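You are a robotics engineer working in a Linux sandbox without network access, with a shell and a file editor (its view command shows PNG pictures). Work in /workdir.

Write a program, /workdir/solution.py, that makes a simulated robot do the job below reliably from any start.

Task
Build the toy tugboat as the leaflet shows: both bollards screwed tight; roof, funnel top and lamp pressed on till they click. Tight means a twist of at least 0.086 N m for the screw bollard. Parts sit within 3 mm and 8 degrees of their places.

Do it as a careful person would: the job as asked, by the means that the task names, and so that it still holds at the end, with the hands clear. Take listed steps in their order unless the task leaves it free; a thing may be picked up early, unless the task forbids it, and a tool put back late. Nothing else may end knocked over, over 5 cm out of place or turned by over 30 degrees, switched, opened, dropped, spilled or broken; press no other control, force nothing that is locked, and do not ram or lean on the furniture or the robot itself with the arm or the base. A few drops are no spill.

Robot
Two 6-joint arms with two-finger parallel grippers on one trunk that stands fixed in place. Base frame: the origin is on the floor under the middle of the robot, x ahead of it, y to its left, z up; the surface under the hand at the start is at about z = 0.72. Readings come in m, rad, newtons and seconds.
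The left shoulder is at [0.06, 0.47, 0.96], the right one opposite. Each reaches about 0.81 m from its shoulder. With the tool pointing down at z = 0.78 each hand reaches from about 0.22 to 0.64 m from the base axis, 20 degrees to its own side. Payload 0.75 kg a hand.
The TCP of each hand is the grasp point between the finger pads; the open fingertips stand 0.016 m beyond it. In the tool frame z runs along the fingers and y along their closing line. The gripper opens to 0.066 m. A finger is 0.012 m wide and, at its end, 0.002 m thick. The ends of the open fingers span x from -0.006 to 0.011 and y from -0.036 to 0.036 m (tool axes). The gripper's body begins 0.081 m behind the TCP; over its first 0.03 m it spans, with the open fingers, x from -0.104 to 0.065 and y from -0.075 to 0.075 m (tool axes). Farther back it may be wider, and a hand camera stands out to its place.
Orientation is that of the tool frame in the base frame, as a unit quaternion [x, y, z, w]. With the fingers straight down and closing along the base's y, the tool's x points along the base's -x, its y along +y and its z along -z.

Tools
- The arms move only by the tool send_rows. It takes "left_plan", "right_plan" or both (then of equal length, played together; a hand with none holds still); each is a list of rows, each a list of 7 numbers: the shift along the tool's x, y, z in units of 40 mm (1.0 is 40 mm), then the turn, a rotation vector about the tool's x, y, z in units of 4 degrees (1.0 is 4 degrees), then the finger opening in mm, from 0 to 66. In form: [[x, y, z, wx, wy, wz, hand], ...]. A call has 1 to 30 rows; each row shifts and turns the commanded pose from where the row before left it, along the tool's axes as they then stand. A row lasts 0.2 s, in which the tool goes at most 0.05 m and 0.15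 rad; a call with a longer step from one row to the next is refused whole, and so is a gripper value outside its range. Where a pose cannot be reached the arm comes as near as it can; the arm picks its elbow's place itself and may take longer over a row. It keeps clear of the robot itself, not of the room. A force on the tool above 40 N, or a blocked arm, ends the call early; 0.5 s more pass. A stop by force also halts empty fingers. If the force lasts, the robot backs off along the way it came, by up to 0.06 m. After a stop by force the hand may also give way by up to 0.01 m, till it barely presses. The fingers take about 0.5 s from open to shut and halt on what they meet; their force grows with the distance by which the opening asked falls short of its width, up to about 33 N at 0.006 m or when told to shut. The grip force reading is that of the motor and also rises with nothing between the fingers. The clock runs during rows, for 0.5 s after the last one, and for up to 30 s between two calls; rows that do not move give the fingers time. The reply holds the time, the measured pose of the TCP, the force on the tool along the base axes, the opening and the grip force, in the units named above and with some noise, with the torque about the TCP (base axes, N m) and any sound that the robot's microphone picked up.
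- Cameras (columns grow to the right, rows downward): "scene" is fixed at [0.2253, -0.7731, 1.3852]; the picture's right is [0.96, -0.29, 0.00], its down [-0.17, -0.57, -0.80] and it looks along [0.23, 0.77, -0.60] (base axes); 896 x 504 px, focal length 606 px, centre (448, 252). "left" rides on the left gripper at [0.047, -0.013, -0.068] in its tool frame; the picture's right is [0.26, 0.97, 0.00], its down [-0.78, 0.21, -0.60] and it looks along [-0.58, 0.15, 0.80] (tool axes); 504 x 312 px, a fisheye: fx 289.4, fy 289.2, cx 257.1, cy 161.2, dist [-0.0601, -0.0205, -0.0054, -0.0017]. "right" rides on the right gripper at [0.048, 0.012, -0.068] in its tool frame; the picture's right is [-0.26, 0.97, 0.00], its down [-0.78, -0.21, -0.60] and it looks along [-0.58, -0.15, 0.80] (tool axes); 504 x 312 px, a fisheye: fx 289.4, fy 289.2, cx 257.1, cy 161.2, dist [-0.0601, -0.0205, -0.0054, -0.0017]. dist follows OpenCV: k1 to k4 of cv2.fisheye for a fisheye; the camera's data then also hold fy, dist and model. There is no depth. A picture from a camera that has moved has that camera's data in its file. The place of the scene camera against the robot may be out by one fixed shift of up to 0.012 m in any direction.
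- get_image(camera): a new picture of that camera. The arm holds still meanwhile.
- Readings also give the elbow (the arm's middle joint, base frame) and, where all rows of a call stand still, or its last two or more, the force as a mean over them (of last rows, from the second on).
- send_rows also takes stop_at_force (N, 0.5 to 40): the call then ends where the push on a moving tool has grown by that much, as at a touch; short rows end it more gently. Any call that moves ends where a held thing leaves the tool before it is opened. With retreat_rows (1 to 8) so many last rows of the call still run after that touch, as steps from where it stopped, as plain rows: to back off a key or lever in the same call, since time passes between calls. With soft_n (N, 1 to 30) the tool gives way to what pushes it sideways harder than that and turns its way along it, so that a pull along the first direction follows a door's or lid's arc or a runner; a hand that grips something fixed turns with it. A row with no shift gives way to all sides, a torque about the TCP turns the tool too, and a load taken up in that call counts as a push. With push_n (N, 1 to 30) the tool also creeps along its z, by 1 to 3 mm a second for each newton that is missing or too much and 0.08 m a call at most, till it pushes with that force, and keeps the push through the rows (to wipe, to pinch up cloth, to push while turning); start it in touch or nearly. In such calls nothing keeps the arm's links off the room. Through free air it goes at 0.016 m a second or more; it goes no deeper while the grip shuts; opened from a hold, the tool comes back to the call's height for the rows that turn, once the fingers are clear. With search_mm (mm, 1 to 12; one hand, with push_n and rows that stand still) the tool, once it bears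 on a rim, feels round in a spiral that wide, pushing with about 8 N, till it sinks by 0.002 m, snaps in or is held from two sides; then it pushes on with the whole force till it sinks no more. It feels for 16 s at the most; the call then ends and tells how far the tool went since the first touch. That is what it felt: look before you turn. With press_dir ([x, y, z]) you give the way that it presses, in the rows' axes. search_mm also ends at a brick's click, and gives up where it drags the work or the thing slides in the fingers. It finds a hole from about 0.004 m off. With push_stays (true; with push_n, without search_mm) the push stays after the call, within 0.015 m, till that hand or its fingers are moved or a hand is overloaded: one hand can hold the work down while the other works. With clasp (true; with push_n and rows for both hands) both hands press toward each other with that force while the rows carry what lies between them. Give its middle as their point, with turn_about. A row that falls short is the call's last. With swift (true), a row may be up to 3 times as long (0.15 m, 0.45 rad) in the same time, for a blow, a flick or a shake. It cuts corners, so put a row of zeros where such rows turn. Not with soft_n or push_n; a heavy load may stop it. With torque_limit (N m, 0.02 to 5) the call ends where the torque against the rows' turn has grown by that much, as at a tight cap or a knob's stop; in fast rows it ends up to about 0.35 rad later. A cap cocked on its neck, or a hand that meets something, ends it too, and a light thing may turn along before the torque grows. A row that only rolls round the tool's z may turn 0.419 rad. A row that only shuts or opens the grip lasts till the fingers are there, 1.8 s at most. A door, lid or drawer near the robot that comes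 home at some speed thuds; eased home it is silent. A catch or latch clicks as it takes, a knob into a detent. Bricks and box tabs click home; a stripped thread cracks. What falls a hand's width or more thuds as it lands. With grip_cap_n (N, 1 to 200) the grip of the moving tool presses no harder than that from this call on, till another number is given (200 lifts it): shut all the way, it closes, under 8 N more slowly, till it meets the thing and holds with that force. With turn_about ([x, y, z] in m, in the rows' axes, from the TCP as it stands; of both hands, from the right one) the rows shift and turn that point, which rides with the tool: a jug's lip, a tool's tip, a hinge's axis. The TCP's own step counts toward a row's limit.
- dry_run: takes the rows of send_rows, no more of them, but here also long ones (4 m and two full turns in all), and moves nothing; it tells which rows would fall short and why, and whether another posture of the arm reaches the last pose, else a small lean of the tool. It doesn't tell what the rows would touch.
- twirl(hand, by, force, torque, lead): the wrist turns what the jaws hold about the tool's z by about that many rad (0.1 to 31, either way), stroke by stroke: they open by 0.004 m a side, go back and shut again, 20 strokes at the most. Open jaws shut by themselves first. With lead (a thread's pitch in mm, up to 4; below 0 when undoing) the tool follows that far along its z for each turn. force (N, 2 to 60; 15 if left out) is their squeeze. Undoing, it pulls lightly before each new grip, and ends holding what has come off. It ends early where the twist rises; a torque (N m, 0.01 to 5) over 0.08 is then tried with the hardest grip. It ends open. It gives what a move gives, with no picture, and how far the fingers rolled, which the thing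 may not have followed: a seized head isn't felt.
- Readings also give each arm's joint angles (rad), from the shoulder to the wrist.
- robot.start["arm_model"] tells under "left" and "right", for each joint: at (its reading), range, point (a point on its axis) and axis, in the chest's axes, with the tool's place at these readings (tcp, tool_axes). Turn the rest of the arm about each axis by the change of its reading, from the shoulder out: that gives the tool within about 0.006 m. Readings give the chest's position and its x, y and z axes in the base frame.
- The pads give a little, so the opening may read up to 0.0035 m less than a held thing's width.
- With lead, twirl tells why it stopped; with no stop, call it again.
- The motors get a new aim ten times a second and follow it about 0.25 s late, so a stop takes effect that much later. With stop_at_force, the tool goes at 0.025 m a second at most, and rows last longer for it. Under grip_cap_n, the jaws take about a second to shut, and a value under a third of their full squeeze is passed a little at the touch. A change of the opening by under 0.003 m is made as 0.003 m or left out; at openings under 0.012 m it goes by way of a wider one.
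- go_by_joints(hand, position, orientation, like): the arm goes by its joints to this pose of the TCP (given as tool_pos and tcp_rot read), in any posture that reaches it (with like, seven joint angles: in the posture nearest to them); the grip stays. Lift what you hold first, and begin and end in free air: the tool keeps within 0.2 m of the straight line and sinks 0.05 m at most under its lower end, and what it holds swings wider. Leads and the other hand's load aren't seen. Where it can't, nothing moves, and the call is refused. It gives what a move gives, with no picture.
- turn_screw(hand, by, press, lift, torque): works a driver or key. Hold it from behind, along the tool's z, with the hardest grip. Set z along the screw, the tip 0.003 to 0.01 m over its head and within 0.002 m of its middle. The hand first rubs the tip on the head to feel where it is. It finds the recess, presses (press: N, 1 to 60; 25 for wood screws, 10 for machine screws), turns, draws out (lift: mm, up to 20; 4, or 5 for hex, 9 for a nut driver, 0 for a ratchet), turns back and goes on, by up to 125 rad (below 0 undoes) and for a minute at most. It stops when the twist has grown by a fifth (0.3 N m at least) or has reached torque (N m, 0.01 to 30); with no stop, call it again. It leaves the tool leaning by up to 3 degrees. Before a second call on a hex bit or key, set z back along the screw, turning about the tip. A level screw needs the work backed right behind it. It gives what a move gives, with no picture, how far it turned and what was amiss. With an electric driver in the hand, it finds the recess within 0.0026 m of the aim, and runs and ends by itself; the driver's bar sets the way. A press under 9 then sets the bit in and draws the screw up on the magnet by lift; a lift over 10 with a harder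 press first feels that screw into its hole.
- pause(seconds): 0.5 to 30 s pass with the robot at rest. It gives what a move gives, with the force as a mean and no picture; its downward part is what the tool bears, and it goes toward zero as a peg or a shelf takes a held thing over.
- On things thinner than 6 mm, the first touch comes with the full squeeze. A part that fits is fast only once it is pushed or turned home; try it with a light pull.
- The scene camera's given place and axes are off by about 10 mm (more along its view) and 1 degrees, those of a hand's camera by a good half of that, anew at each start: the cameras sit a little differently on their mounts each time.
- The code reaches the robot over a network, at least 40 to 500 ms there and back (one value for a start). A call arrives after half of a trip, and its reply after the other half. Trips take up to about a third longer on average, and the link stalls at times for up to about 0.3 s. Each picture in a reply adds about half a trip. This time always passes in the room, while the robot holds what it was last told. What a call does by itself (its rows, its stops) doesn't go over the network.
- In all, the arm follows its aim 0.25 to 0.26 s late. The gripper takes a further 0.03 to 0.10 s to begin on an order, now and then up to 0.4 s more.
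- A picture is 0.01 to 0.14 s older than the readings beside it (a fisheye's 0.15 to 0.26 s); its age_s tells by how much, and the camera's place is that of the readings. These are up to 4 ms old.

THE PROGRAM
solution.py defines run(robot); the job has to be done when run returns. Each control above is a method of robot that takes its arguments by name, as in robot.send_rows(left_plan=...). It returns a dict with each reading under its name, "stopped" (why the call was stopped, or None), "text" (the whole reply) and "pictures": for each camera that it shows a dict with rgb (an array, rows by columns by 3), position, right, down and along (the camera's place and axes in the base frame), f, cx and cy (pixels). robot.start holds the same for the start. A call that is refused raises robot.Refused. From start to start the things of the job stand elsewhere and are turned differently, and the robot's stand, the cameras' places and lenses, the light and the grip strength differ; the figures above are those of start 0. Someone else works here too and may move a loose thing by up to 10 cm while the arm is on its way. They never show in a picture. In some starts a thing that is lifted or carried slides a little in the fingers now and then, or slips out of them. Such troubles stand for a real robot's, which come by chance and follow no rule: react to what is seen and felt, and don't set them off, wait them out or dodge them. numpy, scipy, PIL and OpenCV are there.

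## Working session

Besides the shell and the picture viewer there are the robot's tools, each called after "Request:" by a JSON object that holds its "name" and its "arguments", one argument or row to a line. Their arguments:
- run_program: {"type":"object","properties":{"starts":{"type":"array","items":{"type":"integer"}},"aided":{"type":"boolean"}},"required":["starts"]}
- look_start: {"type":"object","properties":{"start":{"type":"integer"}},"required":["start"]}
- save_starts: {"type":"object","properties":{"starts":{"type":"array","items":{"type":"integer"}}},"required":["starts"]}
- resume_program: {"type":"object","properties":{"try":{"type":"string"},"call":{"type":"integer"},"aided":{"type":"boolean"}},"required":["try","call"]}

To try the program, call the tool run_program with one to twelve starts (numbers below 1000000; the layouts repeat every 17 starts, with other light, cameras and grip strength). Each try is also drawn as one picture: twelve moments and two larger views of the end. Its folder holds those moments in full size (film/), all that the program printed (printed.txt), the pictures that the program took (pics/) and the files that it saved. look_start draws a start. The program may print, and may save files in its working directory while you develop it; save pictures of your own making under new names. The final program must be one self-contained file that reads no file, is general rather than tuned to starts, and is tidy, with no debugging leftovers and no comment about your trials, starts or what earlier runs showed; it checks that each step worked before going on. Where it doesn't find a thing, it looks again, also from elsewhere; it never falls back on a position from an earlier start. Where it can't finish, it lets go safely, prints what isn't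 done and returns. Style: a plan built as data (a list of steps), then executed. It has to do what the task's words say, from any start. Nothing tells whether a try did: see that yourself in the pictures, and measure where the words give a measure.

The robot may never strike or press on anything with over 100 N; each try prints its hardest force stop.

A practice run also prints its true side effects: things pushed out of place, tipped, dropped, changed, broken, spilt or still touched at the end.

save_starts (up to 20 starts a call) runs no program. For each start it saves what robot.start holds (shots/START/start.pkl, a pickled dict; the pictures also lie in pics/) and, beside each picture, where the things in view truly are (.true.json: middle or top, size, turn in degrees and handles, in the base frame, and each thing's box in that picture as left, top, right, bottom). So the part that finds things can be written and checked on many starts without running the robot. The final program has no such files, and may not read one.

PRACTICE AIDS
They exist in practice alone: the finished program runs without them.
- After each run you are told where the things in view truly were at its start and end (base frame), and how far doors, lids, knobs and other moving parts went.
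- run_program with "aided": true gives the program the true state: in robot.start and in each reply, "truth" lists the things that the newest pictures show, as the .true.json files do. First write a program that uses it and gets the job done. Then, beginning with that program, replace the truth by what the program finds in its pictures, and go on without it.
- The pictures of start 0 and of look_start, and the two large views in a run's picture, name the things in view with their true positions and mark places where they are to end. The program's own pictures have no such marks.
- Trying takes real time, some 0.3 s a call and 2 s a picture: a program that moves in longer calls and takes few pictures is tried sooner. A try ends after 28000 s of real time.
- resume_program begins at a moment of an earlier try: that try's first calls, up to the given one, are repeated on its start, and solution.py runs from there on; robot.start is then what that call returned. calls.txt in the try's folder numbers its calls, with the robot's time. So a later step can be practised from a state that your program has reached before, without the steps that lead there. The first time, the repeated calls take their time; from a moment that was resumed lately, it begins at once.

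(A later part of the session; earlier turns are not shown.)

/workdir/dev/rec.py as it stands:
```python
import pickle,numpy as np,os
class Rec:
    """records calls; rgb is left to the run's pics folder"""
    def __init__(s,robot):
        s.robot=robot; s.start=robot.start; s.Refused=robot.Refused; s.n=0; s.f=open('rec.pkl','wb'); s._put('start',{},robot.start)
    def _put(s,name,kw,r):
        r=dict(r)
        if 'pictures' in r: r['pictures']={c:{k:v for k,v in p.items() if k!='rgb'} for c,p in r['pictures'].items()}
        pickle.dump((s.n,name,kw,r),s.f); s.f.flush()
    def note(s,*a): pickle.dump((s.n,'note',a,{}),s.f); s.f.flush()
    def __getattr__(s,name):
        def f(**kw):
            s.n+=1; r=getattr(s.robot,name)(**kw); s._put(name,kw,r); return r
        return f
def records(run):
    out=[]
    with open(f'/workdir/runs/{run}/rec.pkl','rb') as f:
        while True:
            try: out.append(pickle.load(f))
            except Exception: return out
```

```bash
cd /workdir; cat src/work.py dev/harness.py
```

```text
from steps import *
# ---------------------------------------------------------------- picking and placing

IN_HAND = np.array([0.8 * MM, 0.3 * MM, 0.8 * MM, 0.012, 0.04, 0.012])
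SEATED = np.array([1.5 * MM] * 3 + [0.03, 0.03, 0.05])
PLAY = FLAT * (0.015, 0.015, 1, 1, 1, 0.01)
NOTHING = np.zeros((0, 3))


def note(*a): pass  #DEV


class Hand:
    """The arm at work, with the part that it holds."""

    def __init__(self, bench):
        self.bench, self.arm, self.part = bench, None, None
        self.hold, self.width, self.owed = np.eye(4), 0.0, 0.0

    @property
    def load(self):
        return carry(self.hold, self.part.shape.skin(5 * MM)) if self.part else NOTHING

    def look(self, *doubtful, spread=DRIFT):
        """Take a picture; a part in the hand is found anew in it."""
        if not self.part:
            return self.bench.look(self.arm, *doubtful, spread=spread)
        arm, part = self.arm, self.part
        part.pose = arm.pose @ self.hold
        shot = self.bench.look(arm, part, *doubtful, spread=spread)
        part.pose = arm.pose @ self.hold
        share, count = fit([shot], around(self.bench.parts, part), [part], IN_HAND, (10, 6, 4, 2, 2), arm.pose @ frame(PAD), True)
        note('  look', shot.quality, 'trim', step_of(inverse(arm.pose) @ arm.trim @ arm.pose), 'held', (share, count), step_of(inverse(frame(PAD)) @ inverse(arm.pose) @ part.pose @ inverse(self.hold) @ frame(PAD)), shot)  #DEV
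        self.hold = inverse(arm.pose) @ part.pose
        return shot

    def clearance(self, goal, ground, least):
        """How far above a pose the hand and its load are clear of everything, as far as the arm reaches."""
        heights = np.arange(least, 0.12, 0.005)
        poses = np.array([shifted(goal, UP * height) for height in heights])
        count = max(int(np.cumprod(self.arm.reaches(poses)).sum()), 1)
        room = ground.room(poses[:count], np.concatenate([hand_points(self.arm, self.arm.grip), self.load]))
        return heights[room.argmax()]

    def vantage(self, goal, ground, height):
        """A pose above the goal, drawn back so that the camera sees where the fingers are going."""
        points = np.concatenate([hand_points(self.arm, self.arm.grip), self.load])
        above, tilt = shifted(goal, UP * height), np.arctan2(-goal[2, 0], -goal[2, 2])
        backward = unit(-goal[:3, 2] * (1, 1, 0)) * min(height * np.tan(max(tilt - 0.25, 0)), 0.04)
        for share in (1, 0.5):
            poses = np.array([shifted(above, backward * share * k) for k in (0, 0.5, 1)])
            room = ground.room(poses, points)
            if self.arm.reaches(poses).all() and room.min() == room[0]:
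                return poses[-1]
        return above

    def come_down(self, goal, start, end):
        """Go over the goal at one height and straight down to another."""
        arm, high = self.arm, shifted(goal, UP * start)
        across = arm.line_to(arm.joints, high)
        if not arm.follow(np.concatenate([across, arm.line_to(across[-1], shifted(goal, UP * end))])):
            raise Setback(f"the {arm.side} arm was stopped")
        self.owed = 0.0

    def lower(self, goal, marks, height, give=3 * MM, stride=10 * MM):
        """Go down till the marks are at a height over their places, or till the arm is held up by `give`."""
        for _ in range(30):
            before = self.arm.offset(goal, marks)[1]
            if before < height + 0.5 * MM:
                return True
            if self.owed > give:
                return False
            drop = min(before - height, stride, give + 1.5 * MM - self.owed if self.owed > 1.5 * MM else stride)
            if not self.arm.steer(goal, marks, drop):
                raise Setback(f"the {self.arm.side} arm was stopped")
            self.owed = max(self.owed + drop - before + self.arm.offset(goal, marks)[1], 0)
            note('    lower', drop / MM, np.array(self.arm.offset(goal, marks)) / MM, 'owed', self.owed / MM, 'F', self.arm.force)  #DEV
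        return False

    def settle(self, goal, marks, across=0.25 * MM):
        for _ in range(5):
            if self.arm.offset(goal, marks)[0] < across:
                break
            self.arm.steer(goal, marks)
            note('    settle', np.array(self.arm.offset(goal, marks)) / MM)  #DEV

    def rise(self, ground, least=20 * MM):
        """Go straight up till all is clear, and back to where the place just left shows."""
        arm, start = self.arm, self.arm.pose
        height = self.clearance(start, ground, least)
        upward = arm.line_to(arm.joints, shifted(start, UP * height), 0.6)
        arm.follow(np.concatenate([upward, arm.line_to(upward[-1], self.vantage(start, ground, height))]), free=False)

    def take(self, move):
        bench, arm, part = self.bench, move.arm, move.part
        self.arm, self.width, ground = arm, move.width, bench.ground()
        arm.grip = min(move.width + 2 * PICK_GAP, WIDE_OPEN)
        goal = part.pose @ move.tool
        height = self.clearance(goal, ground, PICK_RISE)
        bench.travel(arm, arm.joints_at(self.vantage(goal, ground, height)), ground)
        shot, before = self.look(part), part.pose
        share, count = fit([shot], around(bench.parts, part), [part], NEARBY * (0.5, 0.5, 1, 1, 1, 0.3), (12, 8, 5, 3, 2))
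        note('  look', shot.quality, 'trim', step_of(inverse(arm.pose) @ arm.trim @ arm.pose), 'part', (share, count), step_of(inverse(before) @ part.pose), shot)  #DEV
        if share + 0.5 * agreement([shot], around(bench.parts, part), part) < SURE - 0.1:
            bench.lose(part)
            raise Setback(f"the {part.kind.name} is not where it was")
        goal, marks = part.pose @ move.tool, PAD + np.array([(0, -0.5, 0), (0, 0.5, 0)]) * move.width
        above = carry(part.pose, part.shape.vertices)[:, 2].max() - carry(goal, PAD)[2] + 8 * MM
        self.come_down(goal, height, min(above, height - 10 * MM))
        self.settle(goal, marks, 0.8 * MM)
        self.lower(goal, marks, 0)
        self.settle(goal, marks, 0.6 * MM)
        if arm.offset(goal, marks)[1] > 2.5 * MM:
            self.rise(ground)
            raise Setback(f"the fingers did not get down beside the {part.kind.name}")
        arm.set_grip(0, grip_cap_n=200)
        note('  gripped', arm.opening / MM, move.width / MM, np.array(arm.offset(goal, marks)) / MM)  #DEV
        if not -5 * MM < arm.opening - move.width < 2 * MM:
            arm.set_grip(move.width + 2 * PICK_GAP)
            self.rise(ground)
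            raise Setback(f"the fingers did not close on the {part.kind.name}")
        seen = carry(inverse(arm.pose) @ goal, PAD)
        self.part, self.hold = part, frame((seen[0], 0, seen[2])) @ frame(-PAD) @ inverse(move.tool)
        self.rise(bench.ground(part), PICK_RISE)

    def bring(self, place, depth, marks, host=None):
        """Hold the part just over its place; gives the tool's pose there, and the marks in the tool's frame."""
        bench, arm, part, ground = self.bench, self.arm, self.part, self.bench.ground(self.part)
        grips = Grips(part.kind, [(inverse(self.hold), self.width, 0)])
        twin = Station([arm], grips, place(), depth + 0.015, RELEASE_GAP).among(ground).best_twin(0, 0)
        goal = place() @ twin @ inverse(self.hold)
        height = self.clearance(goal, ground, depth + 0.02)
        bench.travel(arm, arm.joints_at(self.vantage(goal, ground, height)), ground, self.load)
        self.look()
        self.come_down(place() @ twin @ inverse(self.hold), height, depth + 7 * MM)
        shot = self.look(spread=DRIFT / 2)
        if host:
            before = host.pose  #DEV
            q = \
            fit([shot], bench.parts, [host], PLAY, (3, 2))
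            note('  host', q, step_of(inverse(before) @ host.pose))  #DEV
        self.twin = twin
        return place() @ twin @ inverse(self.hold), carry(self.hold, marks)

    def insert(self, goal, marks, depth):
        self.settle(goal, marks, 0.5 * MM)
        self.lower(goal, marks, depth + 1.5 * MM)
        self.settle(goal, marks)
        entered = self.lower(goal, marks, depth - 2.5 * MM, stride=2 * MM)
        if entered:
            self.lower(goal, marks, -3 * MM, stride=4 * MM)
        return self.arm.offset(goal, marks)[1]

    def let_go(self):
        arm, part = self.arm, self.part
        part.pose, self.part = arm.pose @ self.hold, None
        arm.set_grip(self.width + 2 * RELEASE_GAP + MM)
        self.rise(self.bench.ground())

    def set_down(self, pose):
        part = self.part
        goal, marks = self.bring(lambda: pose, 0.0, np.zeros((1, 3)))
        self.lower(goal, marks, -3 * MM, 1.5 * MM, 3 * MM)
        self.let_go()
        part.pose = pose @ self.twin
        shot = self.look(part)
        q = \
        fit([shot], around(self.bench.parts, part), [part], NEARBY, (8, 5, 3, 2))
        note('  set down', q, step_of(inverse(pose @ self.twin) @ part.pose), shot)  #DEV


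class Job:
    def __init__(self, robot):
        self.link = Link(robot)
        self.bench = Bench(self.link)
        self.hand, self.done = Hand(self.bench), {}

    def seat(self, step):
        return self.done[step.host].pose @ step.offset

    def fetch(self, step):
        bench, hand = self.bench, self.hand
        for _ in range(3):
            moves = [plan_move(bench, part, self.seat(step), step.depth + 0.015)
                     for part in bench.parts if part.kind is step.kind and not part.fitted]
            move = min(moves, key=lambda move: move.toll)
            if not np.isfinite(move.toll):
                raise Setback("no grip")
            note(step.name, move.arm.side, 'tilt', np.degrees(np.arctan2(-(move.part.pose @ move.tool)[2, 0], -(move.part.pose @ move.tool)[2, 2])), 'toll', move.toll, 'relay' * (move.relay is not None))  #DEV
            hand.take(move)
            if move.relay is None:
                return
            hand.set_down(move.relay)

    def fit(self, step):
        bench, hand = self.bench, self.hand
        self.fetch(step)
        part = hand.part
        goal, marks = hand.bring(lambda: self.seat(step), step.depth, step.marks, self.done[step.host])
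        height = hand.insert(goal, marks, step.depth)
        hand.let_go()
        seat = self.seat(step) @ hand.twin
        shot = hand.look(part)
        q = fit([shot], bench.parts, [part], SEATED, (8, 5, 3, 2))
        note('  seated', height / MM, q, step_of(inverse(seat) @ part.pose), shot)  #DEV
        part.pose, part.fitted, self.done[step.name] = self.seat(step), True, part
"""dev harness: logging, overlays and state pickles"""
import sys; sys.path[:0]=['/workdir/src','/workdir/dev','/workdir']
import work,pickle,time,os,traceback
from work import *
from rec import Rec
from draw import overlay
np.set_printoptions(linewidth=250,suppress=True,legacy='1.25',precision=2)
U=np.array([MM]*3+[np.pi/180]*3)
KINDS={k.name:k for k in KIT+[HULL,DECK_PLATE,BOARD]}
class H: job=None; robot=None; base=0; log=None
def fmt(x):
    if isinstance(x,Shot):
        n=H.robot.n+H.base; B=H.job.bench
        cv2.imwrite(f'o{n:04d}.jpg',overlay(x.picture,x.camera,[(p.shape,p.pose) for p in B.parts]+x.hand(),reach=2,spacing=3.0)); 
        pickle.dump(dict(side=x.arm.side,camera=x.camera,mount=x.arm.mount,opening=x.opening,parts=[(p.kind.name,p.pose) for p in B.parts]),open(f'o{n:04d}.pkl','wb'))
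        return f'o{n:04d}'
    if isinstance(x,np.ndarray): return '['+' '.join(f'{v:.1f}' for v in (x/U if x.shape==(6,) else x.ravel()))+']'
    if isinstance(x,tuple): return '/'.join(fmt(v) for v in x)
    if isinstance(x,(float,np.floating)): return f'{x:.2f}'
    return str(x)
def note(*a):
    H.log.write(f'{H.robot.n+H.base:4d} '+' '.join(fmt(x) for x in a)+'\n'); H.log.flush()
for m in list(sys.modules.values()):
    if getattr(m,'__file__',None) and '/workdir/src' in m.__file__: m.note=note
def save(job,tag):
    B=job.bench; P=B.parts; ix=lambda p:None if p is None else P.index(p); n=H.robot.n+H.base
    st=dict(n=n,arms=[{k:v for k,v in a.__dict__.items() if k!='link'} for a in B.arms],parts=[(p.kind.name,p.pose,p.fitted) for p in P],missing=[k.name for k in B.missing],
        hull=ix(B.hull),board=ix(B.board),done={k:ix(p) for k,p in job.done.items()},hand={k:v for k,v in job.hand.__dict__.items() if k not in('bench','arm','part')},arm=job.hand.arm and job.hand.arm.side,part=ix(job.hand.part))
    pickle.dump(st,open(f'state{n:04d}.pkl','wb')); note('== saved',tag)
def restore(job,path):
    st=pickle.load(open(path,'rb')); B=job.bench; H.base=st['n']
    for a,d in zip(B.arms,st['arms']): a.__dict__.update(d)
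    B.parts=[Part(KINDS[k],p) for k,p,f in st['parts']]
    for p,x in zip(B.parts,st['parts']): p.fitted=x[2]
    g=lambda i:None if i is None else B.parts[i]
    B.missing=[KINDS[k] for k in st['missing']]; B.hull,B.board=g(st['hull']),g(st['board']); job.done={k:g(i) for k,i in st['done'].items()}
    job.hand.__dict__.update(st['hand']); job.hand.part=g(st['part']); job.hand.arm=st['arm'] and [a for a in B.arms if a.side==st['arm']][0]
def begin(robot,state=None):
    H.robot=Rec(robot); H.log=open('log.txt','w'); H.job=job=Job(H.robot)
    if state: restore(job,state)
    return job
```

```bash
cd /workdir; cat src/space.py src/bench.py
```

```text
from arm import *
from parts import *
# ---------------------------------------------------------------- free space

PAD = np.array([3.6, 0.0, 12.9]) * MM
GAZE = unit([0.0, -0.33, 1.0])
MARGINS = ((0, 0.2), (1, 0.4), (2, 0.6), (4, 0.8), (7, 0.8), (12, 12.0))
AMPLE = len(MARGINS)
HAND_BOXES = (((-28, 28), (-79, 79), (-115, -78)), ((-110, -20), (-29, 29), (-140, -84)),
              ((20, 70), (-5, 31), (-112, -62)), ((-35, 35), (-35, 35), (-230, -115)))
KNUCKLE = ((-30, 29), (6, 30), (-81, -37))
FINGER_POINTS, KNUCKLE_POINTS = FINGERS[1].skin(3 * MM), Shape().box(*KNUCKLE, "finger").done().skin(9 * MM)
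FINGER_POINTS = FINGER_POINTS[FINGER_POINTS[:, 2] > -0.04]
PALM_POINTS = np.concatenate([Shape().box(*box, "finger").done().skin(10 * MM) for box in HAND_BOXES])


def paired(points, opening):
    one = points + (0, opening / 2, 0)
    return np.concatenate([one, one * (1, -1, 1)])


def palm_points(arm, opening):
    return np.concatenate([PALM_POINTS * (1, arm.mirror, 1), paired(KNUCKLE_POINTS, opening)])


def hand_points(arm, opening):
    return np.concatenate([palm_points(arm, opening), paired(FINGER_POINTS, opening)])


def height_map(parts, corner, cells, cell, floor):
    top = np.full(cells, floor, np.float32)
    faces = [carry(part.pose, part.shape.vertices)[part.shape.quads[part.shape.normals @ part.pose[2, :3] > 0.02]] for part in parts]
    for face in sorted((face for some in faces for face in some), key=lambda face: face[:, 2].max()):
        cv2.fillConvexPoly(top, np.round((face[:, :2] - corner)[:, ::-1] / cell * 16).astype(np.int32), float(face[:, 2].max()), shift=4)
    return top


class Ground:
    """Height maps of all that stands on the table, each with a wider margin than the one before."""

    def __init__(self, parts, back_wall=(1, 0), floor=TABLE_TOP, corner=(0.1, -0.6), size=(800, 1200)):
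        self.corner, self.size = np.array(corner), np.array(size)
        top = height_map(parts, self.corner, size, MM, floor)
        beyond = corner[0] + np.arange(size[0]) * MM - back_wall[0]
        behind = np.abs(corner[1] + np.arange(size[1]) * MM - back_wall[1]) < 0.3
        top = np.maximum(top, floor + np.clip(1.75 * beyond, 0, 0.33)[:, None] * behind).astype(np.float32)
        maps, grown = [], 0
        for across, above in MARGINS:
            top = cv2.dilate(top, cv2.getStructuringElement(cv2.MORPH_ELLIPSE, (2 * (across - grown) + 1,) * 2))
            maps.append(top + np.float32(above * MM))
            grown = across
        self.maps = np.stack(maps, -1).reshape(-1, AMPLE)

    def cells(self, points):
        cell = np.clip(((points[..., :2] - self.corner) / MM + 0.5).astype(int), 0, self.size - 1)
        return cell[..., 0] * self.size[1] + cell[..., 1]

    def room(self, poses, points):
        """For each pose, how many of the margins the points keep; 0 is a collision."""
        kept = np.zeros(len(poses), int)
        for start in range(0, len(poses), 100):
            some = poses[start:start + 100]
            placed = points @ some[:, :3, :3].transpose(0, 2, 1) + some[:, None, :3, 3]
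            cells, kept[start:start + 100] = self.cells(placed), AMPLE
            pose, point = np.nonzero(self.maps[cells, -1] > placed[..., 2])
            np.minimum.at(kept, start + pose, (self.maps[cells[pose, point]] <= placed[pose, point, 2:]).sum(1))
        return kept

    def hides(self, target, eyes):
        """Whether something stands between a point and each of the eyes."""
        line = target + unit(eyes - target)[:, None] * np.arange(0.025, 0.12, 0.003)[:, None]
        return (self.maps[self.cells(line), 2] > line[..., 2]).any(1)


def raised(arm, joints, height):
    """The joints that hold the tool at a height, drawn toward the shoulder as far as the reach demands."""
    pose = arm.pose_at(joints)
    lift, inward = max(height - pose[2, 3], 0), unit((arm.base[:3, 3] - pose[:3, 3]) * (1, 1, 0))
    for ease, back in ((ease, back) for ease in (1, 0.7, 0.4, 0) for back in np.arange(0, 0.6 * lift + MM, 0.005)):
        turn = rot_of(vector_of(tool_turn(heading(pose) + np.pi, 0) @ pose[:3, :3].T) * (1 - ease))
        high = frame(pose[:3, 3] + UP * lift + inward * back, turn @ pose[:3, :3])
        if arm.reaches(high) and np.abs(arm.joints_at(high) - joints).max() < 1.5:
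            return arm.joints_at(high)
    return joints


def route(arm, ground, goal, points):
    """The lowest series of joint angles that takes the points, which ride with the tool, clear to the goal."""
    start, best = arm.joints, None
    ends = [arm.pose_at(start), arm.pose_at(goal)]
    tight = ground.room(np.array(ends), points)
    for lift in (None, 0.0, 0.025, 0.05, 0.08, 0.12, 0.17, 0.23):
        stops = [start, goal]
        if lift is not None:
            stops[1:1] = [raised(arm, joints, max(end[2, 3] for end in ends) + lift) for joints in stops]
        poses = np.array([arm.pose_at(joints) for a, b in zip(stops, stops[1:])
                          for joints in np.linspace(a, b, int(np.abs(b - a).max() / 0.025) + 2)])
        due = np.full(len(poses), AMPLE)
        for end, room in zip(ends, tight):
            if room < AMPLE:
                due = np.minimum(due, room + np.linalg.norm(poses[:, :3, 3] - end[:3, 3], axis=1) // 0.012)
        short = np.maximum(due - ground.room(poses, points), 0).max()
        if best is None or short < best[0]:
            best = short, stops
        if short == 0:
            break
    if best[0] > 2:
        raise Setback(f"the {arm.side} arm has no free way")
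    stops = best[1]
    return [stop for before, stop in zip(stops, stops[1:]) if np.abs(stop - before).max() > 1e-3]


def viewpoint(arm, ground, target, distance, taken=(), slant=0.45):
    """Joint angles from which the hand's camera sees a point well, and from another side than the eyes in `taken`."""
    ahead, poses = arm.bearing(target), []
    for yaw, tilt in ((ahead + yaw, tilt) for yaw in np.radians(range(-150, 151, 15)) for tilt in np.radians(range(-40, 41, 10))):
        turn = tool_turn(yaw, tilt)
        poses.append(frame(target - turn @ carry(arm.mount, GAZE * distance), turn))
    poses = np.array(poses)
    poses = poses[arm.reaches(poses)]
    poses = poses[ground.room(poses - frame(UP * 0.015, np.zeros((3, 3))), hand_points(arm, WIDE_OPEN)) == AMPLE]
    if not len(poses):
        return None
    eyes, joints = (poses @ arm.mount)[:, :3, 3], arm.joints_at(poses)
    sights = unit(eyes - target)
    cost = 4 * (np.arccos(sights[:, 2]) - slant) ** 2 + 0.25 * np.abs(joints - arm.joints).max(1) + 3 * ground.hides(target, eyes)
    cost += 0.3 * np.maximum(0.6 - joints[:, [2, 4]], 0).sum(1) / 0.3 + 0.1 * np.abs(joints[:, 5])
    for eye in taken:
        cost += 1.5 * np.exp(-0.5 * (np.linalg.norm(sights - unit(eye - target), axis=1) / 0.35) ** 2)
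    return joints[cost.argmin()]
from scene import *
# ---------------------------------------------------------------- what stands on the table

ROUGH = np.array([30 * MM, 30 * MM, 10 * MM, 0.04, 0.04, 0.3])
NEARBY = FLAT * (0.2, 0.2, 1, 1, 1, 0.3)
DRIFT = np.array([1.2 * MM] * 3 + [0.006] * 3)
OVERVIEWS = ((0.29, -5, 66), (0.33, 5, 30), (0.33, 5, 10), (0.38, 14, 66))
SURVEY = ((-0.1, 0.05), (0.07, 0.07), (0.04, 0.25), (-0.15, 0.25))
BOARD_IN_HULL = frame((-0.018, -0.06, 0))
UNKNOWN = Part(Kind("unknown", Shape().box((0, 800), (-600, 600), (0, 90), "table")), frame((0.1, 0, BOARD_TOP)))
SURE = 0.7


def overlap(one, other):
    """Whether the middle of either part lies within the other."""
    inside = [carry(inverse(a.pose), b.middle) for a, b in ((one, other), (other, one))]
    return any(((point > part.shape.low - 2 * MM) & (point < part.shape.high + 2 * MM)).all()
               for point, part in zip(inside, (one, other)) if part.shape.radius < 0.1)


def suspects(layers, shots, known, kind, rest, count):
    """Places where a part of this kind may lie in this way, each with its merit."""
    on_end = abs(kind.rests[rest][2, 2]) > 0.9
    turns = (0, np.pi) if kind.repeats == 1 or not on_end else (0, QUARTER) if kind.repeats == 2 else (0,)
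    for score, pose in layers.guesses(kind, rest, count):
        for turn in turns if score > 0.1 else ():
            part = Part(kind, spun(pose, turn, carry(pose, kind.shape.middle)))
            near, company = nearest(shots, part.middle, 5), around(known, part)
            yield fit(near, company, [part], NEARBY, (8, 5, 3, 2))[0] + 0.5 * agreement(near, company, part), part


class Bench:
    """All that is known of the things on the table, and the moves that serve to look at them."""

    def __init__(self, link):
        self.arms, self.parts, self.missing = link.arms, [], list(KIT)
        self.hull = self.board = None
        self.shots = []

    @property
    def boat(self):
        return [part for part in self.parts if part.fitted]

    def ground(self, *without, wary=False, coming=()):
        """The free space; a wary one also keeps above anything that has not been found."""
        wall = self.hull.pose[:2, 3] + (0.14, 0.05) if self.hull else (0.6, 0)
        return Ground([part for part in self.parts if part not in without] + [UNKNOWN] * wary + list(coming), wall)

    def travel(self, arm, joints, ground, load=np.zeros((0, 3))):
        """Take an arm, with the points of its load, to some joint angles; the other one makes way first."""
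        other = self.arms[arm is self.arms[0]]
        if np.abs(other.joints - other.rest).max() > 0.1:
            self.go(other, other.rest, self.ground(wary=bool(self.missing)), load[:0])
        self.go(arm, joints, ground, load)

    def go(self, arm, joints, ground, load):
        if not arm.in_step:
            arm.get_in_step()
        arm.trim = np.eye(4)
        stops = [arm.joints] + route(arm, ground, joints, np.concatenate([hand_points(arm, arm.opening), load]))
        if len(stops) > 1 and not arm.follow(np.concatenate([arm.path_to(a, b) for a, b in zip(stops, stops[1:])])):
            raise Setback(f"the {arm.side} arm was stopped on its way")

    def look(self, arm, *doubtful, spread=DRIFT):
        """Take a picture, and correct the arm's reading by the parts in it that are not in doubt."""
        shot = Shot(arm, arm.photograph())
        known = [part for part in self.parts if part not in doubtful]
        shot.quality = register(shot, self.parts, known, spread, (8, 4, 2))
        arm.trim = shot.camera @ inverse(arm.mount) @ inverse(arm.pose) @ arm.trim
        return shot

    def visit(self, arm, target, distances):
        """Bring the camera before a spot from several sides in turn."""
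        ground, eyes = self.ground(wary=True), []
        for distance in distances:
            joints = viewpoint(arm, ground, target, distance, eyes)
            if joints is not None:
                self.travel(arm, joints, ground)
                eyes.append((arm.pose @ arm.mount)[:3, 3])
                yield

    def overview(self, arm, aside=0.0):
        shots = []
        for x, tilt, opening in OVERVIEWS:
            pose = frame((x, (aside - 0.03) * arm.mirror, 1.04), tool_turn(0, np.radians(tilt)))
            if not shots or np.abs(arm.joints_at(pose) - arm.joints).max() > 0.05:
                self.travel(arm, arm.joints_at(pose), self.ground(wary=True))
            arm.set_grip(opening * MM)
            shots.append(Shot(arm, arm.photograph()))
        return shots

    def find_big(self, kind, shots, layers):
        """Find the hull or the deck in pictures that do not yet agree with each other."""
        pose, trials = layers.guesses(kind, 0, 1)[0][1], []
        for turn in (0, np.pi):
            parts = [Part(kind, spun(pose, turn, pose[:3, 3])) for _ in shots]
            scores = [np.prod(fit([shot], [part], [part], ROUGH, (20, 14, 10, 6, 3, 2))) for shot, part in zip(shots, parts)]
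            trials.append((sum(scores), parts[np.argmax(scores)].pose))
        pose = max(trials, key=lambda trial: trial[0])[1]
        return Part(kind, frame((*pose[:2, 3], BOARD_TOP), rot_z(heading(pose))))

    def get_bearings(self, arm):
        """Calibrate an arm on the hull and the deck, from another place if they do not show well."""
        for aside in (0.0, -0.08, 0.06):
            arm.base, arm.zero = arm.shoulder.copy(), np.zeros(6)
            shots, parts = self.overview(arm, aside), self.parts
            if find_mount(arm, shots) < 0.5:
                continue
            if not parts:
                layers = Layers(shots, [], (0.1, -0.4), (0.75, 0.4), 4 * MM, BOARD_TOP)
                parts = [self.find_big(kind, shots, layers) for kind in (HULL, DECK_PLATE)]
            for shot in shots:
                align(shot, parts)
            if np.median(calibrate(shots, parts, [] if self.parts else parts, (20, 14, 10, 7, 5, 3))) > 0.45:
                self.parts, self.hull, self.hull.fitted = parts, parts[0], True
                return shots
        raise Setback("the hull and the deck do not show")

    def survey(self):
        """Look the whole table over with both hands, calibrating them on the way, and find the parts."""
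        self.parts, self.missing, self.hull, everything = [], list(KIT), None, []
        for arm in self.arms:
            shots = self.get_bearings(arm)
            for count, (ahead, aside) in enumerate(SURVEY):
                for _ in self.visit(arm, self.hull.pose[:3, 3] + (ahead, 0.015 - aside * arm.mirror, 0.01), (0.28, 0.22)):
                    shots.append(Shot(arm, arm.photograph()))
                    if count < 2:
                        align(shots[-1], self.parts)
                        calibrate(shots, self.parts, [], (10, 5))
            everything += shots
        calibrate(everything, self.parts, self.parts, (8, 5, 3))
        self.board = Part(BOARD, self.hull.pose @ BOARD_IN_HULL)
        self.parts.append(self.board)
        middle = self.hull.pose[:2, 3]
        self.search(everything, middle - (0.3, 0.42), middle + (0.2, 0.45))
        return calibrate(everything, self.parts, self.parts, (5, 3, 2))

    def search(self, shots, low, high):
        """Find missing parts in pictures of a patch of the table: first lying as they mostly do, then in any way."""
        for usual in (True, False):
            if not self.missing:
                break
            layers = Layers(shots, self.parts, low, high, 2 * MM)
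            found = [suspect for kind in dict.fromkeys(self.missing) for rest in range(len(kind.rests))
                     if not usual or rest == (kind is LAMP)
                     for suspect in suspects(layers, shots, self.parts, kind, rest, self.missing.count(kind) + 2)]
            for merit, part in sorted(found, key=lambda suspect: -suspect[0]):
                if merit > SURE and part.kind in self.missing and not any(overlap(part, other) for other in self.parts):
                    part.merit = merit
                    self.missing.remove(part.kind)
                    self.parts.append(part)

    def seek(self, spots, reach=0.13):
        """Look for the missing parts round each of some spots in turn, till none is missing."""
        for spot in spots:
            if not self.missing:
                break
            arm, shots = self.arms[int(spot[1] > 0)], []
            for _ in self.visit(arm, spot, (0.26, 0.22, 0.2)):
                shots.append(self.look(arm))
            self.search(shots, spot[:2] - reach, spot[:2] + reach)

    def lose(self, part):
        self.parts.remove(part)
        self.missing.append(part.kind)
```

```bash
cd /workdir; cat src/plan.py; cat dev/rec.py dev/t27.py dev/t24.py; cat solution.py
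```

```text
from bench import *
# ---------------------------------------------------------------- choosing grips

TILTS = np.radians([*range(-130, -60, 10), *range(-60, 61, 5), *range(70, 131, 10)])
FINGER_TOLL = np.array([np.inf, 14, 6, 2, 0.7, 0.2, 0])
PALM_TOLL = np.array([np.inf, np.inf, 30, 10, 4, 1, 0])
RELAY_TOLL = 7.0
PICK_GAP, RELEASE_GAP, PICK_RISE = 4 * MM, 2 * MM, 30 * MM


def strain(arm, tools):
    """The toll for holding the tool in some poses; it grows near the ends of the joints' travel."""
    joints = arm.joints_at(tools)
    near = np.stack([(0.75 - joints[..., 2]) / 0.39, (0.7 - joints[..., 4]) / 0.44, (joints[..., 4] - 1.7) / 0.4,
                     (np.abs(joints[..., 3]) - 1.3) / 1.1, (np.abs(joints[..., 5]) - 2.2) / 0.75], -1)
    toll = 4 * (np.maximum(near, 0) ** 2).sum(-1) + 3 * (1 + tools[..., 2, 2]) + 0.05 * joints[..., 5] ** 2
    return np.where(((joints > JOINT_LOW) & (joints < JOINT_HIGH)).all(-1), toll, np.inf)


class Grips:
    """Ways to hold a part: poses of the tool in the part's frame, each with a width and a toll."""

    def __init__(self, kind, given=None):
        given = given or [(frame(pinch.point, tool_turn(yaw, tilt)) @ frame(-PAD), pinch.width, pinch.toll)
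                          for pinch in kind.pinches for yaw in pinch.headings for tilt in TILTS]
        self.kind, self.twins = kind, np.array(kind.twins)
        self.tools, self.widths, self.tolls = map(np.array, zip(*given))

    def possible(self, pose):
        """The pairs of a twin and a grip in which the hand comes from above and keeps clear of the part itself."""
        part = Part(self.kind, frame(rot=pose[:3, :3]))
        tools = part.pose @ self.twins[:, None] @ self.tools
        twin, grip = np.nonzero((tools[..., 2, 2] < -0.2) & (np.abs(tools[..., 2, 1]) < 0.12))
        alone, toll = Ground([part], floor=-1, corner=(-0.17, -0.17), size=(340, 340)), self.tolls[grip].astype(float)
        for width in np.unique(self.widths[grip]):
            some, opening = self.widths[grip] == width, width + 2 * PICK_GAP
            poses = tools[twin[some], grip[some]]
            palm = np.concatenate([PALM_POINTS, PALM_POINTS * (1, -1, 1), paired(KNUCKLE_POINTS, opening)])
            toll[some] += PALM_TOLL[alone.room(poses, palm)] + np.where(alone.room(poses, paired(FINGER_POINTS, opening)), 0, np.inf)
        keep = np.isfinite(toll)
        return twin[keep], grip[keep], toll[keep]


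class Station:
    """A part's pose, with the least toll and the best twin for each arm and grip there."""

    def __init__(self, arms, grips, pose, rise, gap, possible=None):
        self.arms, self.grips, self.pose, self.gap = arms, grips, pose, gap
        self.twin, self.grip, toll = possible or grips.possible(pose)
        self.tools = pose @ grips.twins[self.twin] @ grips.tools[self.grip]
        high = self.tools + frame(UP * rise) - np.eye(4)
        self.tolls = np.array([toll + (strain(arm, self.tools) + strain(arm, high)) / 2 for arm in arms])

    def among(self, ground):
        """Add the toll for coming near other things."""
        for arm, tolls in zip(self.arms, self.tolls):
            for width in np.unique(self.grips.widths):
                some, opening = np.isfinite(tolls) & (self.grips.widths[self.grip] == width), width + 2 * self.gap
                tolls[some] += FINGER_TOLL[ground.room(self.tools[some], paired(FINGER_POINTS, opening))]
                some &= np.isfinite(tolls)
                tolls[some] += PALM_TOLL[ground.room(self.tools[some], palm_points(arm, opening))]
        return self

    @property
    def least(self):
        least = np.full((len(self.arms), len(self.grips.tools)), np.inf)
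        for row, tolls in zip(least, self.tolls):
            np.minimum.at(row, self.grip, tolls)
        return least

    def best_twin(self, arm, grip):
        return self.grips.twins[self.twin[np.where(self.grip == grip, self.tolls[arm], np.inf).argmin()]]


class Move:
    """One carry of a part: by which arm, in which grip, and to which spot on the board if not to its seat."""

    def __init__(self, part, start, end, relay=None, extra=0.0):
        tolls = start.least + end.least
        arm, grip = np.unravel_index(tolls.argmin(), tolls.shape)
        self.part, self.relay, self.toll = part, relay, tolls.min() + extra
        if np.isfinite(self.toll):
            self.arm, self.width = start.arms[arm], start.grips.widths[grip]
            self.tool = start.best_twin(arm, grip) @ start.grips.tools[grip]


def free_spots(bench, ground, kind, rest):
    """Poses in which a part, lying as in `rest`, can be put down on the board with room around it."""
    on_end = abs(rest[2, 2]) > 0.9
    yaws = np.radians(np.arange(0, 360 / kind.repeats if on_end else 360, 30))
    rest = frame(rot=rest[:3, :3])
    rest = shifted(rest, -UP * carry(rest, kind.shape.vertices)[:, 2].min())
    places = [frame((x, y, 0), rot_z(yaw)) for x in np.arange(-0.28, 0.281, 0.035) for y in np.arange(-0.15, 0.151, 0.03) for yaw in yaws]
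    places = np.array(places) @ rest
    corners = np.array(list(np.ndindex(2, 2, 2))) * (kind.shape.high - kind.shape.low) + kind.shape.low
    placed = corners @ places[:, :3, :3].transpose(0, 2, 1) + places[:, None, :3, 3]
    poses = bench.board.pose @ places[(np.abs(placed[..., :2]) < BOARD.shape.high[:2] - 8 * MM).all((1, 2))]
    return poses[ground.room(poses + frame(UP * 0.014) - np.eye(4), kind.shape.skin(7 * MM)) == AMPLE]


def best_spot(bench, ground, grips, arms, rests, toll_of, limit=np.inf):
    """The spot on the board for which `toll_of` its station is least."""
    stations = []
    for rest in rests:
        possible = grips.possible(rest)
        stations += [Station(arms, grips, pose, PICK_RISE, PICK_GAP, possible) for pose in free_spots(bench, ground, grips.kind, rest)]
    bounds, best = [toll_of(station) for station in stations], (limit, None)
    for index in np.argsort(bounds)[:60]:
        if bounds[index] < best[0] - 0.5:
            best = min(best, (toll_of(stations[index].among(ground)), stations[index]), key=lambda pair: pair[0])
    return best[1]


def plan_move(bench, part, seat, rise, coming=()):
    """The best next move of a part toward its seat: straight there, or to a spot where it can be gripped anew.

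    With parts that are `coming` before it, the move is one that keeps it within reach, if there is need of that."""
    grips, ground, arms = Grips(part.kind), bench.ground(part), bench.arms
    later = bench.ground(part, coming=coming) if coming else ground
    start = Station(arms, grips, part.pose, PICK_RISE, PICK_GAP).among(ground)
    first = start.least
    if coming and Station(arms, grips, part.pose, PICK_RISE, PICK_GAP).among(later).least.min() < first.min() + 4:
        return None
    end = Station(arms, grips, seat, rise, RELEASE_GAP).among(later)
    move, last = None if coming else Move(part, start, end), end.least
    limit = np.inf if coming else move.toll - RELAY_TOLL
    if limit > first.min() + last.min() + 1:
        rests = [part.pose, np.eye(4)] if lean(part.pose) > 0.3 else [part.pose]
        for onward in (lambda least: (least + last).min(), lambda least: 50 + least.min(1).sum()):
            spot = best_spot(bench, later, grips, arms, rests, lambda spot: (spot.least + first).min() + onward(spot.least), limit)
            if spot is not None:
                return Move(part, start, spot, spot.pose, RELAY_TOLL + onward(spot.least))
    return move
import pickle,numpy as np,os
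class Rec:
    """records calls; rgb is left to the run's pics folder"""
    def __init__(s,robot):
        s.robot=robot; s.start=robot.start; s.Refused=robot.Refused; s.n=0; s.f=open('rec.pkl','wb'); s._put('start',{},robot.start)
    def _put(s,name,kw,r):
        r=dict(r)
        if 'pictures' in r: r['pictures']={c:{k:v for k,v in p.items() if k!='rgb'} for c,p in r['pictures'].items()}
        pickle.dump((s.n,name,kw,r),s.f); s.f.flush()
    def note(s,*a): pickle.dump((s.n,'note',a,{}),s.f); s.f.flush()
    def __getattr__(s,name):
        def f(**kw):
            s.n+=1; r=getattr(s.robot,name)(**kw); s._put(name,kw,r); return r
        return f
def records(run):
    out=[]
    with open(f'/workdir/runs/{run}/rec.pkl','rb') as f:
        while True:
            try: out.append(pickle.load(f))
            except Exception: return out
from data import *
R=records(sys.argv[1]); side=sys.argv[2]; lo,hi=int(sys.argv[3]),int(sys.argv[4])
link=L(); link.reply=R[0][3]; a=Arm(link,side); C=None; pa=pj=None
np.set_printoptions(precision=1,formatter={'float':lambda v:f'{v:5.1f}'})
for n,name,kw,r in R:
    if name=='go_by_joints' and kw['hand']==side: C=inverse(a.shoulder)@frame(kw['position'],Rotation.from_quat(kw['orientation']).as_matrix())
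    if name=='send_rows' and side+'_plan' in kw:
        for w in kw[side+'_plan']: C=C@nudge(np.r_[np.array(w[:3])*0.04,np.radians(w[3:6])*4])
    if name in('send_rows','go_by_joints') and C is not None:
        a.read(r); aim=joints_for(C)
        if lo<=n<=hi: print(n,len(kw.get(side+'_plan',[])),'daim',np.clip((aim-pa)*1e3,-99,999),'dq',np.clip((a.joints-pj)*1e3,-99,999),'lag',(a.joints-aim)*1e3)
        if n==lo: print(a.joints)
        pa,pj=aim,a.joints.copy()
from data import *
def desc(m):
    T=m.part.pose@m.tool; return f'{m.arm.side[0]}{np.degrees(np.arctan2(-T[2,0],-T[2,2])):.0f}({m.toll:.0f})'+('*' if m.width!=m.part.kind.pinches[0].width else '')
for run in (RUNS if len(sys.argv)<2 else [r for r in RUNS if r.split('start')[1] in sys.argv[1:]]):
    arms,shots,P=loadcal(run); link=L(); link.arms=list(arms.values()); B=Bench(link); B.parts=P; B.missing=[]; B.hull=P[0]; B.board=P[2]; P[0].fitted=True
    done={'hull':P[0]}; out=[]; t=time.time(); coming=[]
    for st in STEPS:
        seat=done[st.host].pose@st.offset
        for p in B.parts:
            if p.kind is st.kind and coming and st.kind is not WEIGHT:
                m=plan_move(B,p,seat,st.depth+0.015,coming)
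                if m: out.append('EARLY '+p.kind.name+desc(m)); p.pose=m.relay
        done[st.name]=Part(st.kind,seat); coming.append(done[st.name])
    for st in STEPS:
        seat=done[st.host].pose@st.offset; s=st.name.split()[-1][:5]+':'
        for _ in range(3):
            m=min((plan_move(B,p,seat,st.depth+0.015) for p in B.parts if p.kind is st.kind and not p.fitted),key=lambda m:m.toll)
            if not np.isfinite(m.toll): s+='NONE'; break
            s+=desc(m)
            if m.relay is None: break
            m.part.pose=m.relay
        m.part.pose=seat; m.part.fitted=True; done[st.name]=m.part
        if m.toll>3.5 or len(s)>16: out.append(s)
    print(run[4:],B.hull.pose[:2,3],round(time.time()-t),' '.join(out))
import sys; sys.path[:0]=['/workdir/src','/workdir/dev']
from harness import *
def run(robot):
    job=begin(robot); B=job.bench; a=B.arms[1]; rng=np.random.default_rng(0); D=[]
    B.travel(a,a.joints_at(frame((0.5,0.1,0.9),tool_turn(-0.6,0.3))),B.ground(wary=True))
    q0=a.aim.copy()
    def go(tag,aims):
        j,m=a.joints.copy(),a.aim.copy(); a.send(aims); D.append((tag,np.array(aims),j,m,a.joints.copy()))
    for j in (4,3,0,1,2):
        for s in (1,-1):
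            for _ in range(18): go(f'stair{j}',[a.aim+np.eye(6)[j]*s*(0.002 if j in(0,3,4) else 0.003)])
    W=np.array([0,0,0,1,1,1.]); 
    for name,prof in (('step',[1]),('ramp',eased(5)),('step+wait',[1,1,1,1,1])):
        for _ in range(14):
            t=q0+W*rng.uniform(-0.02,0.02,6); s=a.aim.copy(); go(name,[s+(t-s)*p for p in prof])
    for name,A,prof in (('dither12',W*0.012,(1,-1,0.7,-0.7,0.4,-0.4,0)),('dither25',W*0.025,(1,-0.8,0.6,-0.45,0.3,-0.2,0.1,0)),('slow20',W*0.02,(1,1,-0.7,-0.7,0.45,0.45,-0.25,-0.25,0)),
                        ('pulse',W*0.025,(-1,-1,0)),('pulse40',W*0.04,(-1,-1,-0.6,-0.3,-0.1,0)),('all',np.array([0.012,0.03,0.03,0.02,0.02,0.02]),(1,-0.9,0.8,-0.7,0.6,-0.5,0.4,-0.3,0.2,-0.1,0))):
        for _ in range(14):
            t=q0+(W if name!='all' else 1)*rng.uniform(-0.006,0.006,6); go(name,[t+A*p for p in prof])
    pickle.dump(D,open('D.pkl','wb'))
    for q2 in (1.2,1.23,1.25,1.27):
        for q3 in (0.22,0.26,0.3,0.34,0.6):
            T=linkage(np.array([q0[0],q2,q3,0,0.8,0]))[2]; st=step_of(inverse(linkage(a.aim)[2])@T)
            r=H.robot.dry_run(left_plan=[[*map(float,st[:3]/0.04),*map(float,np.degrees(st[3:])/4),66]]); note(q2,q3,r['text'][:150].replace('\n',' '))
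```

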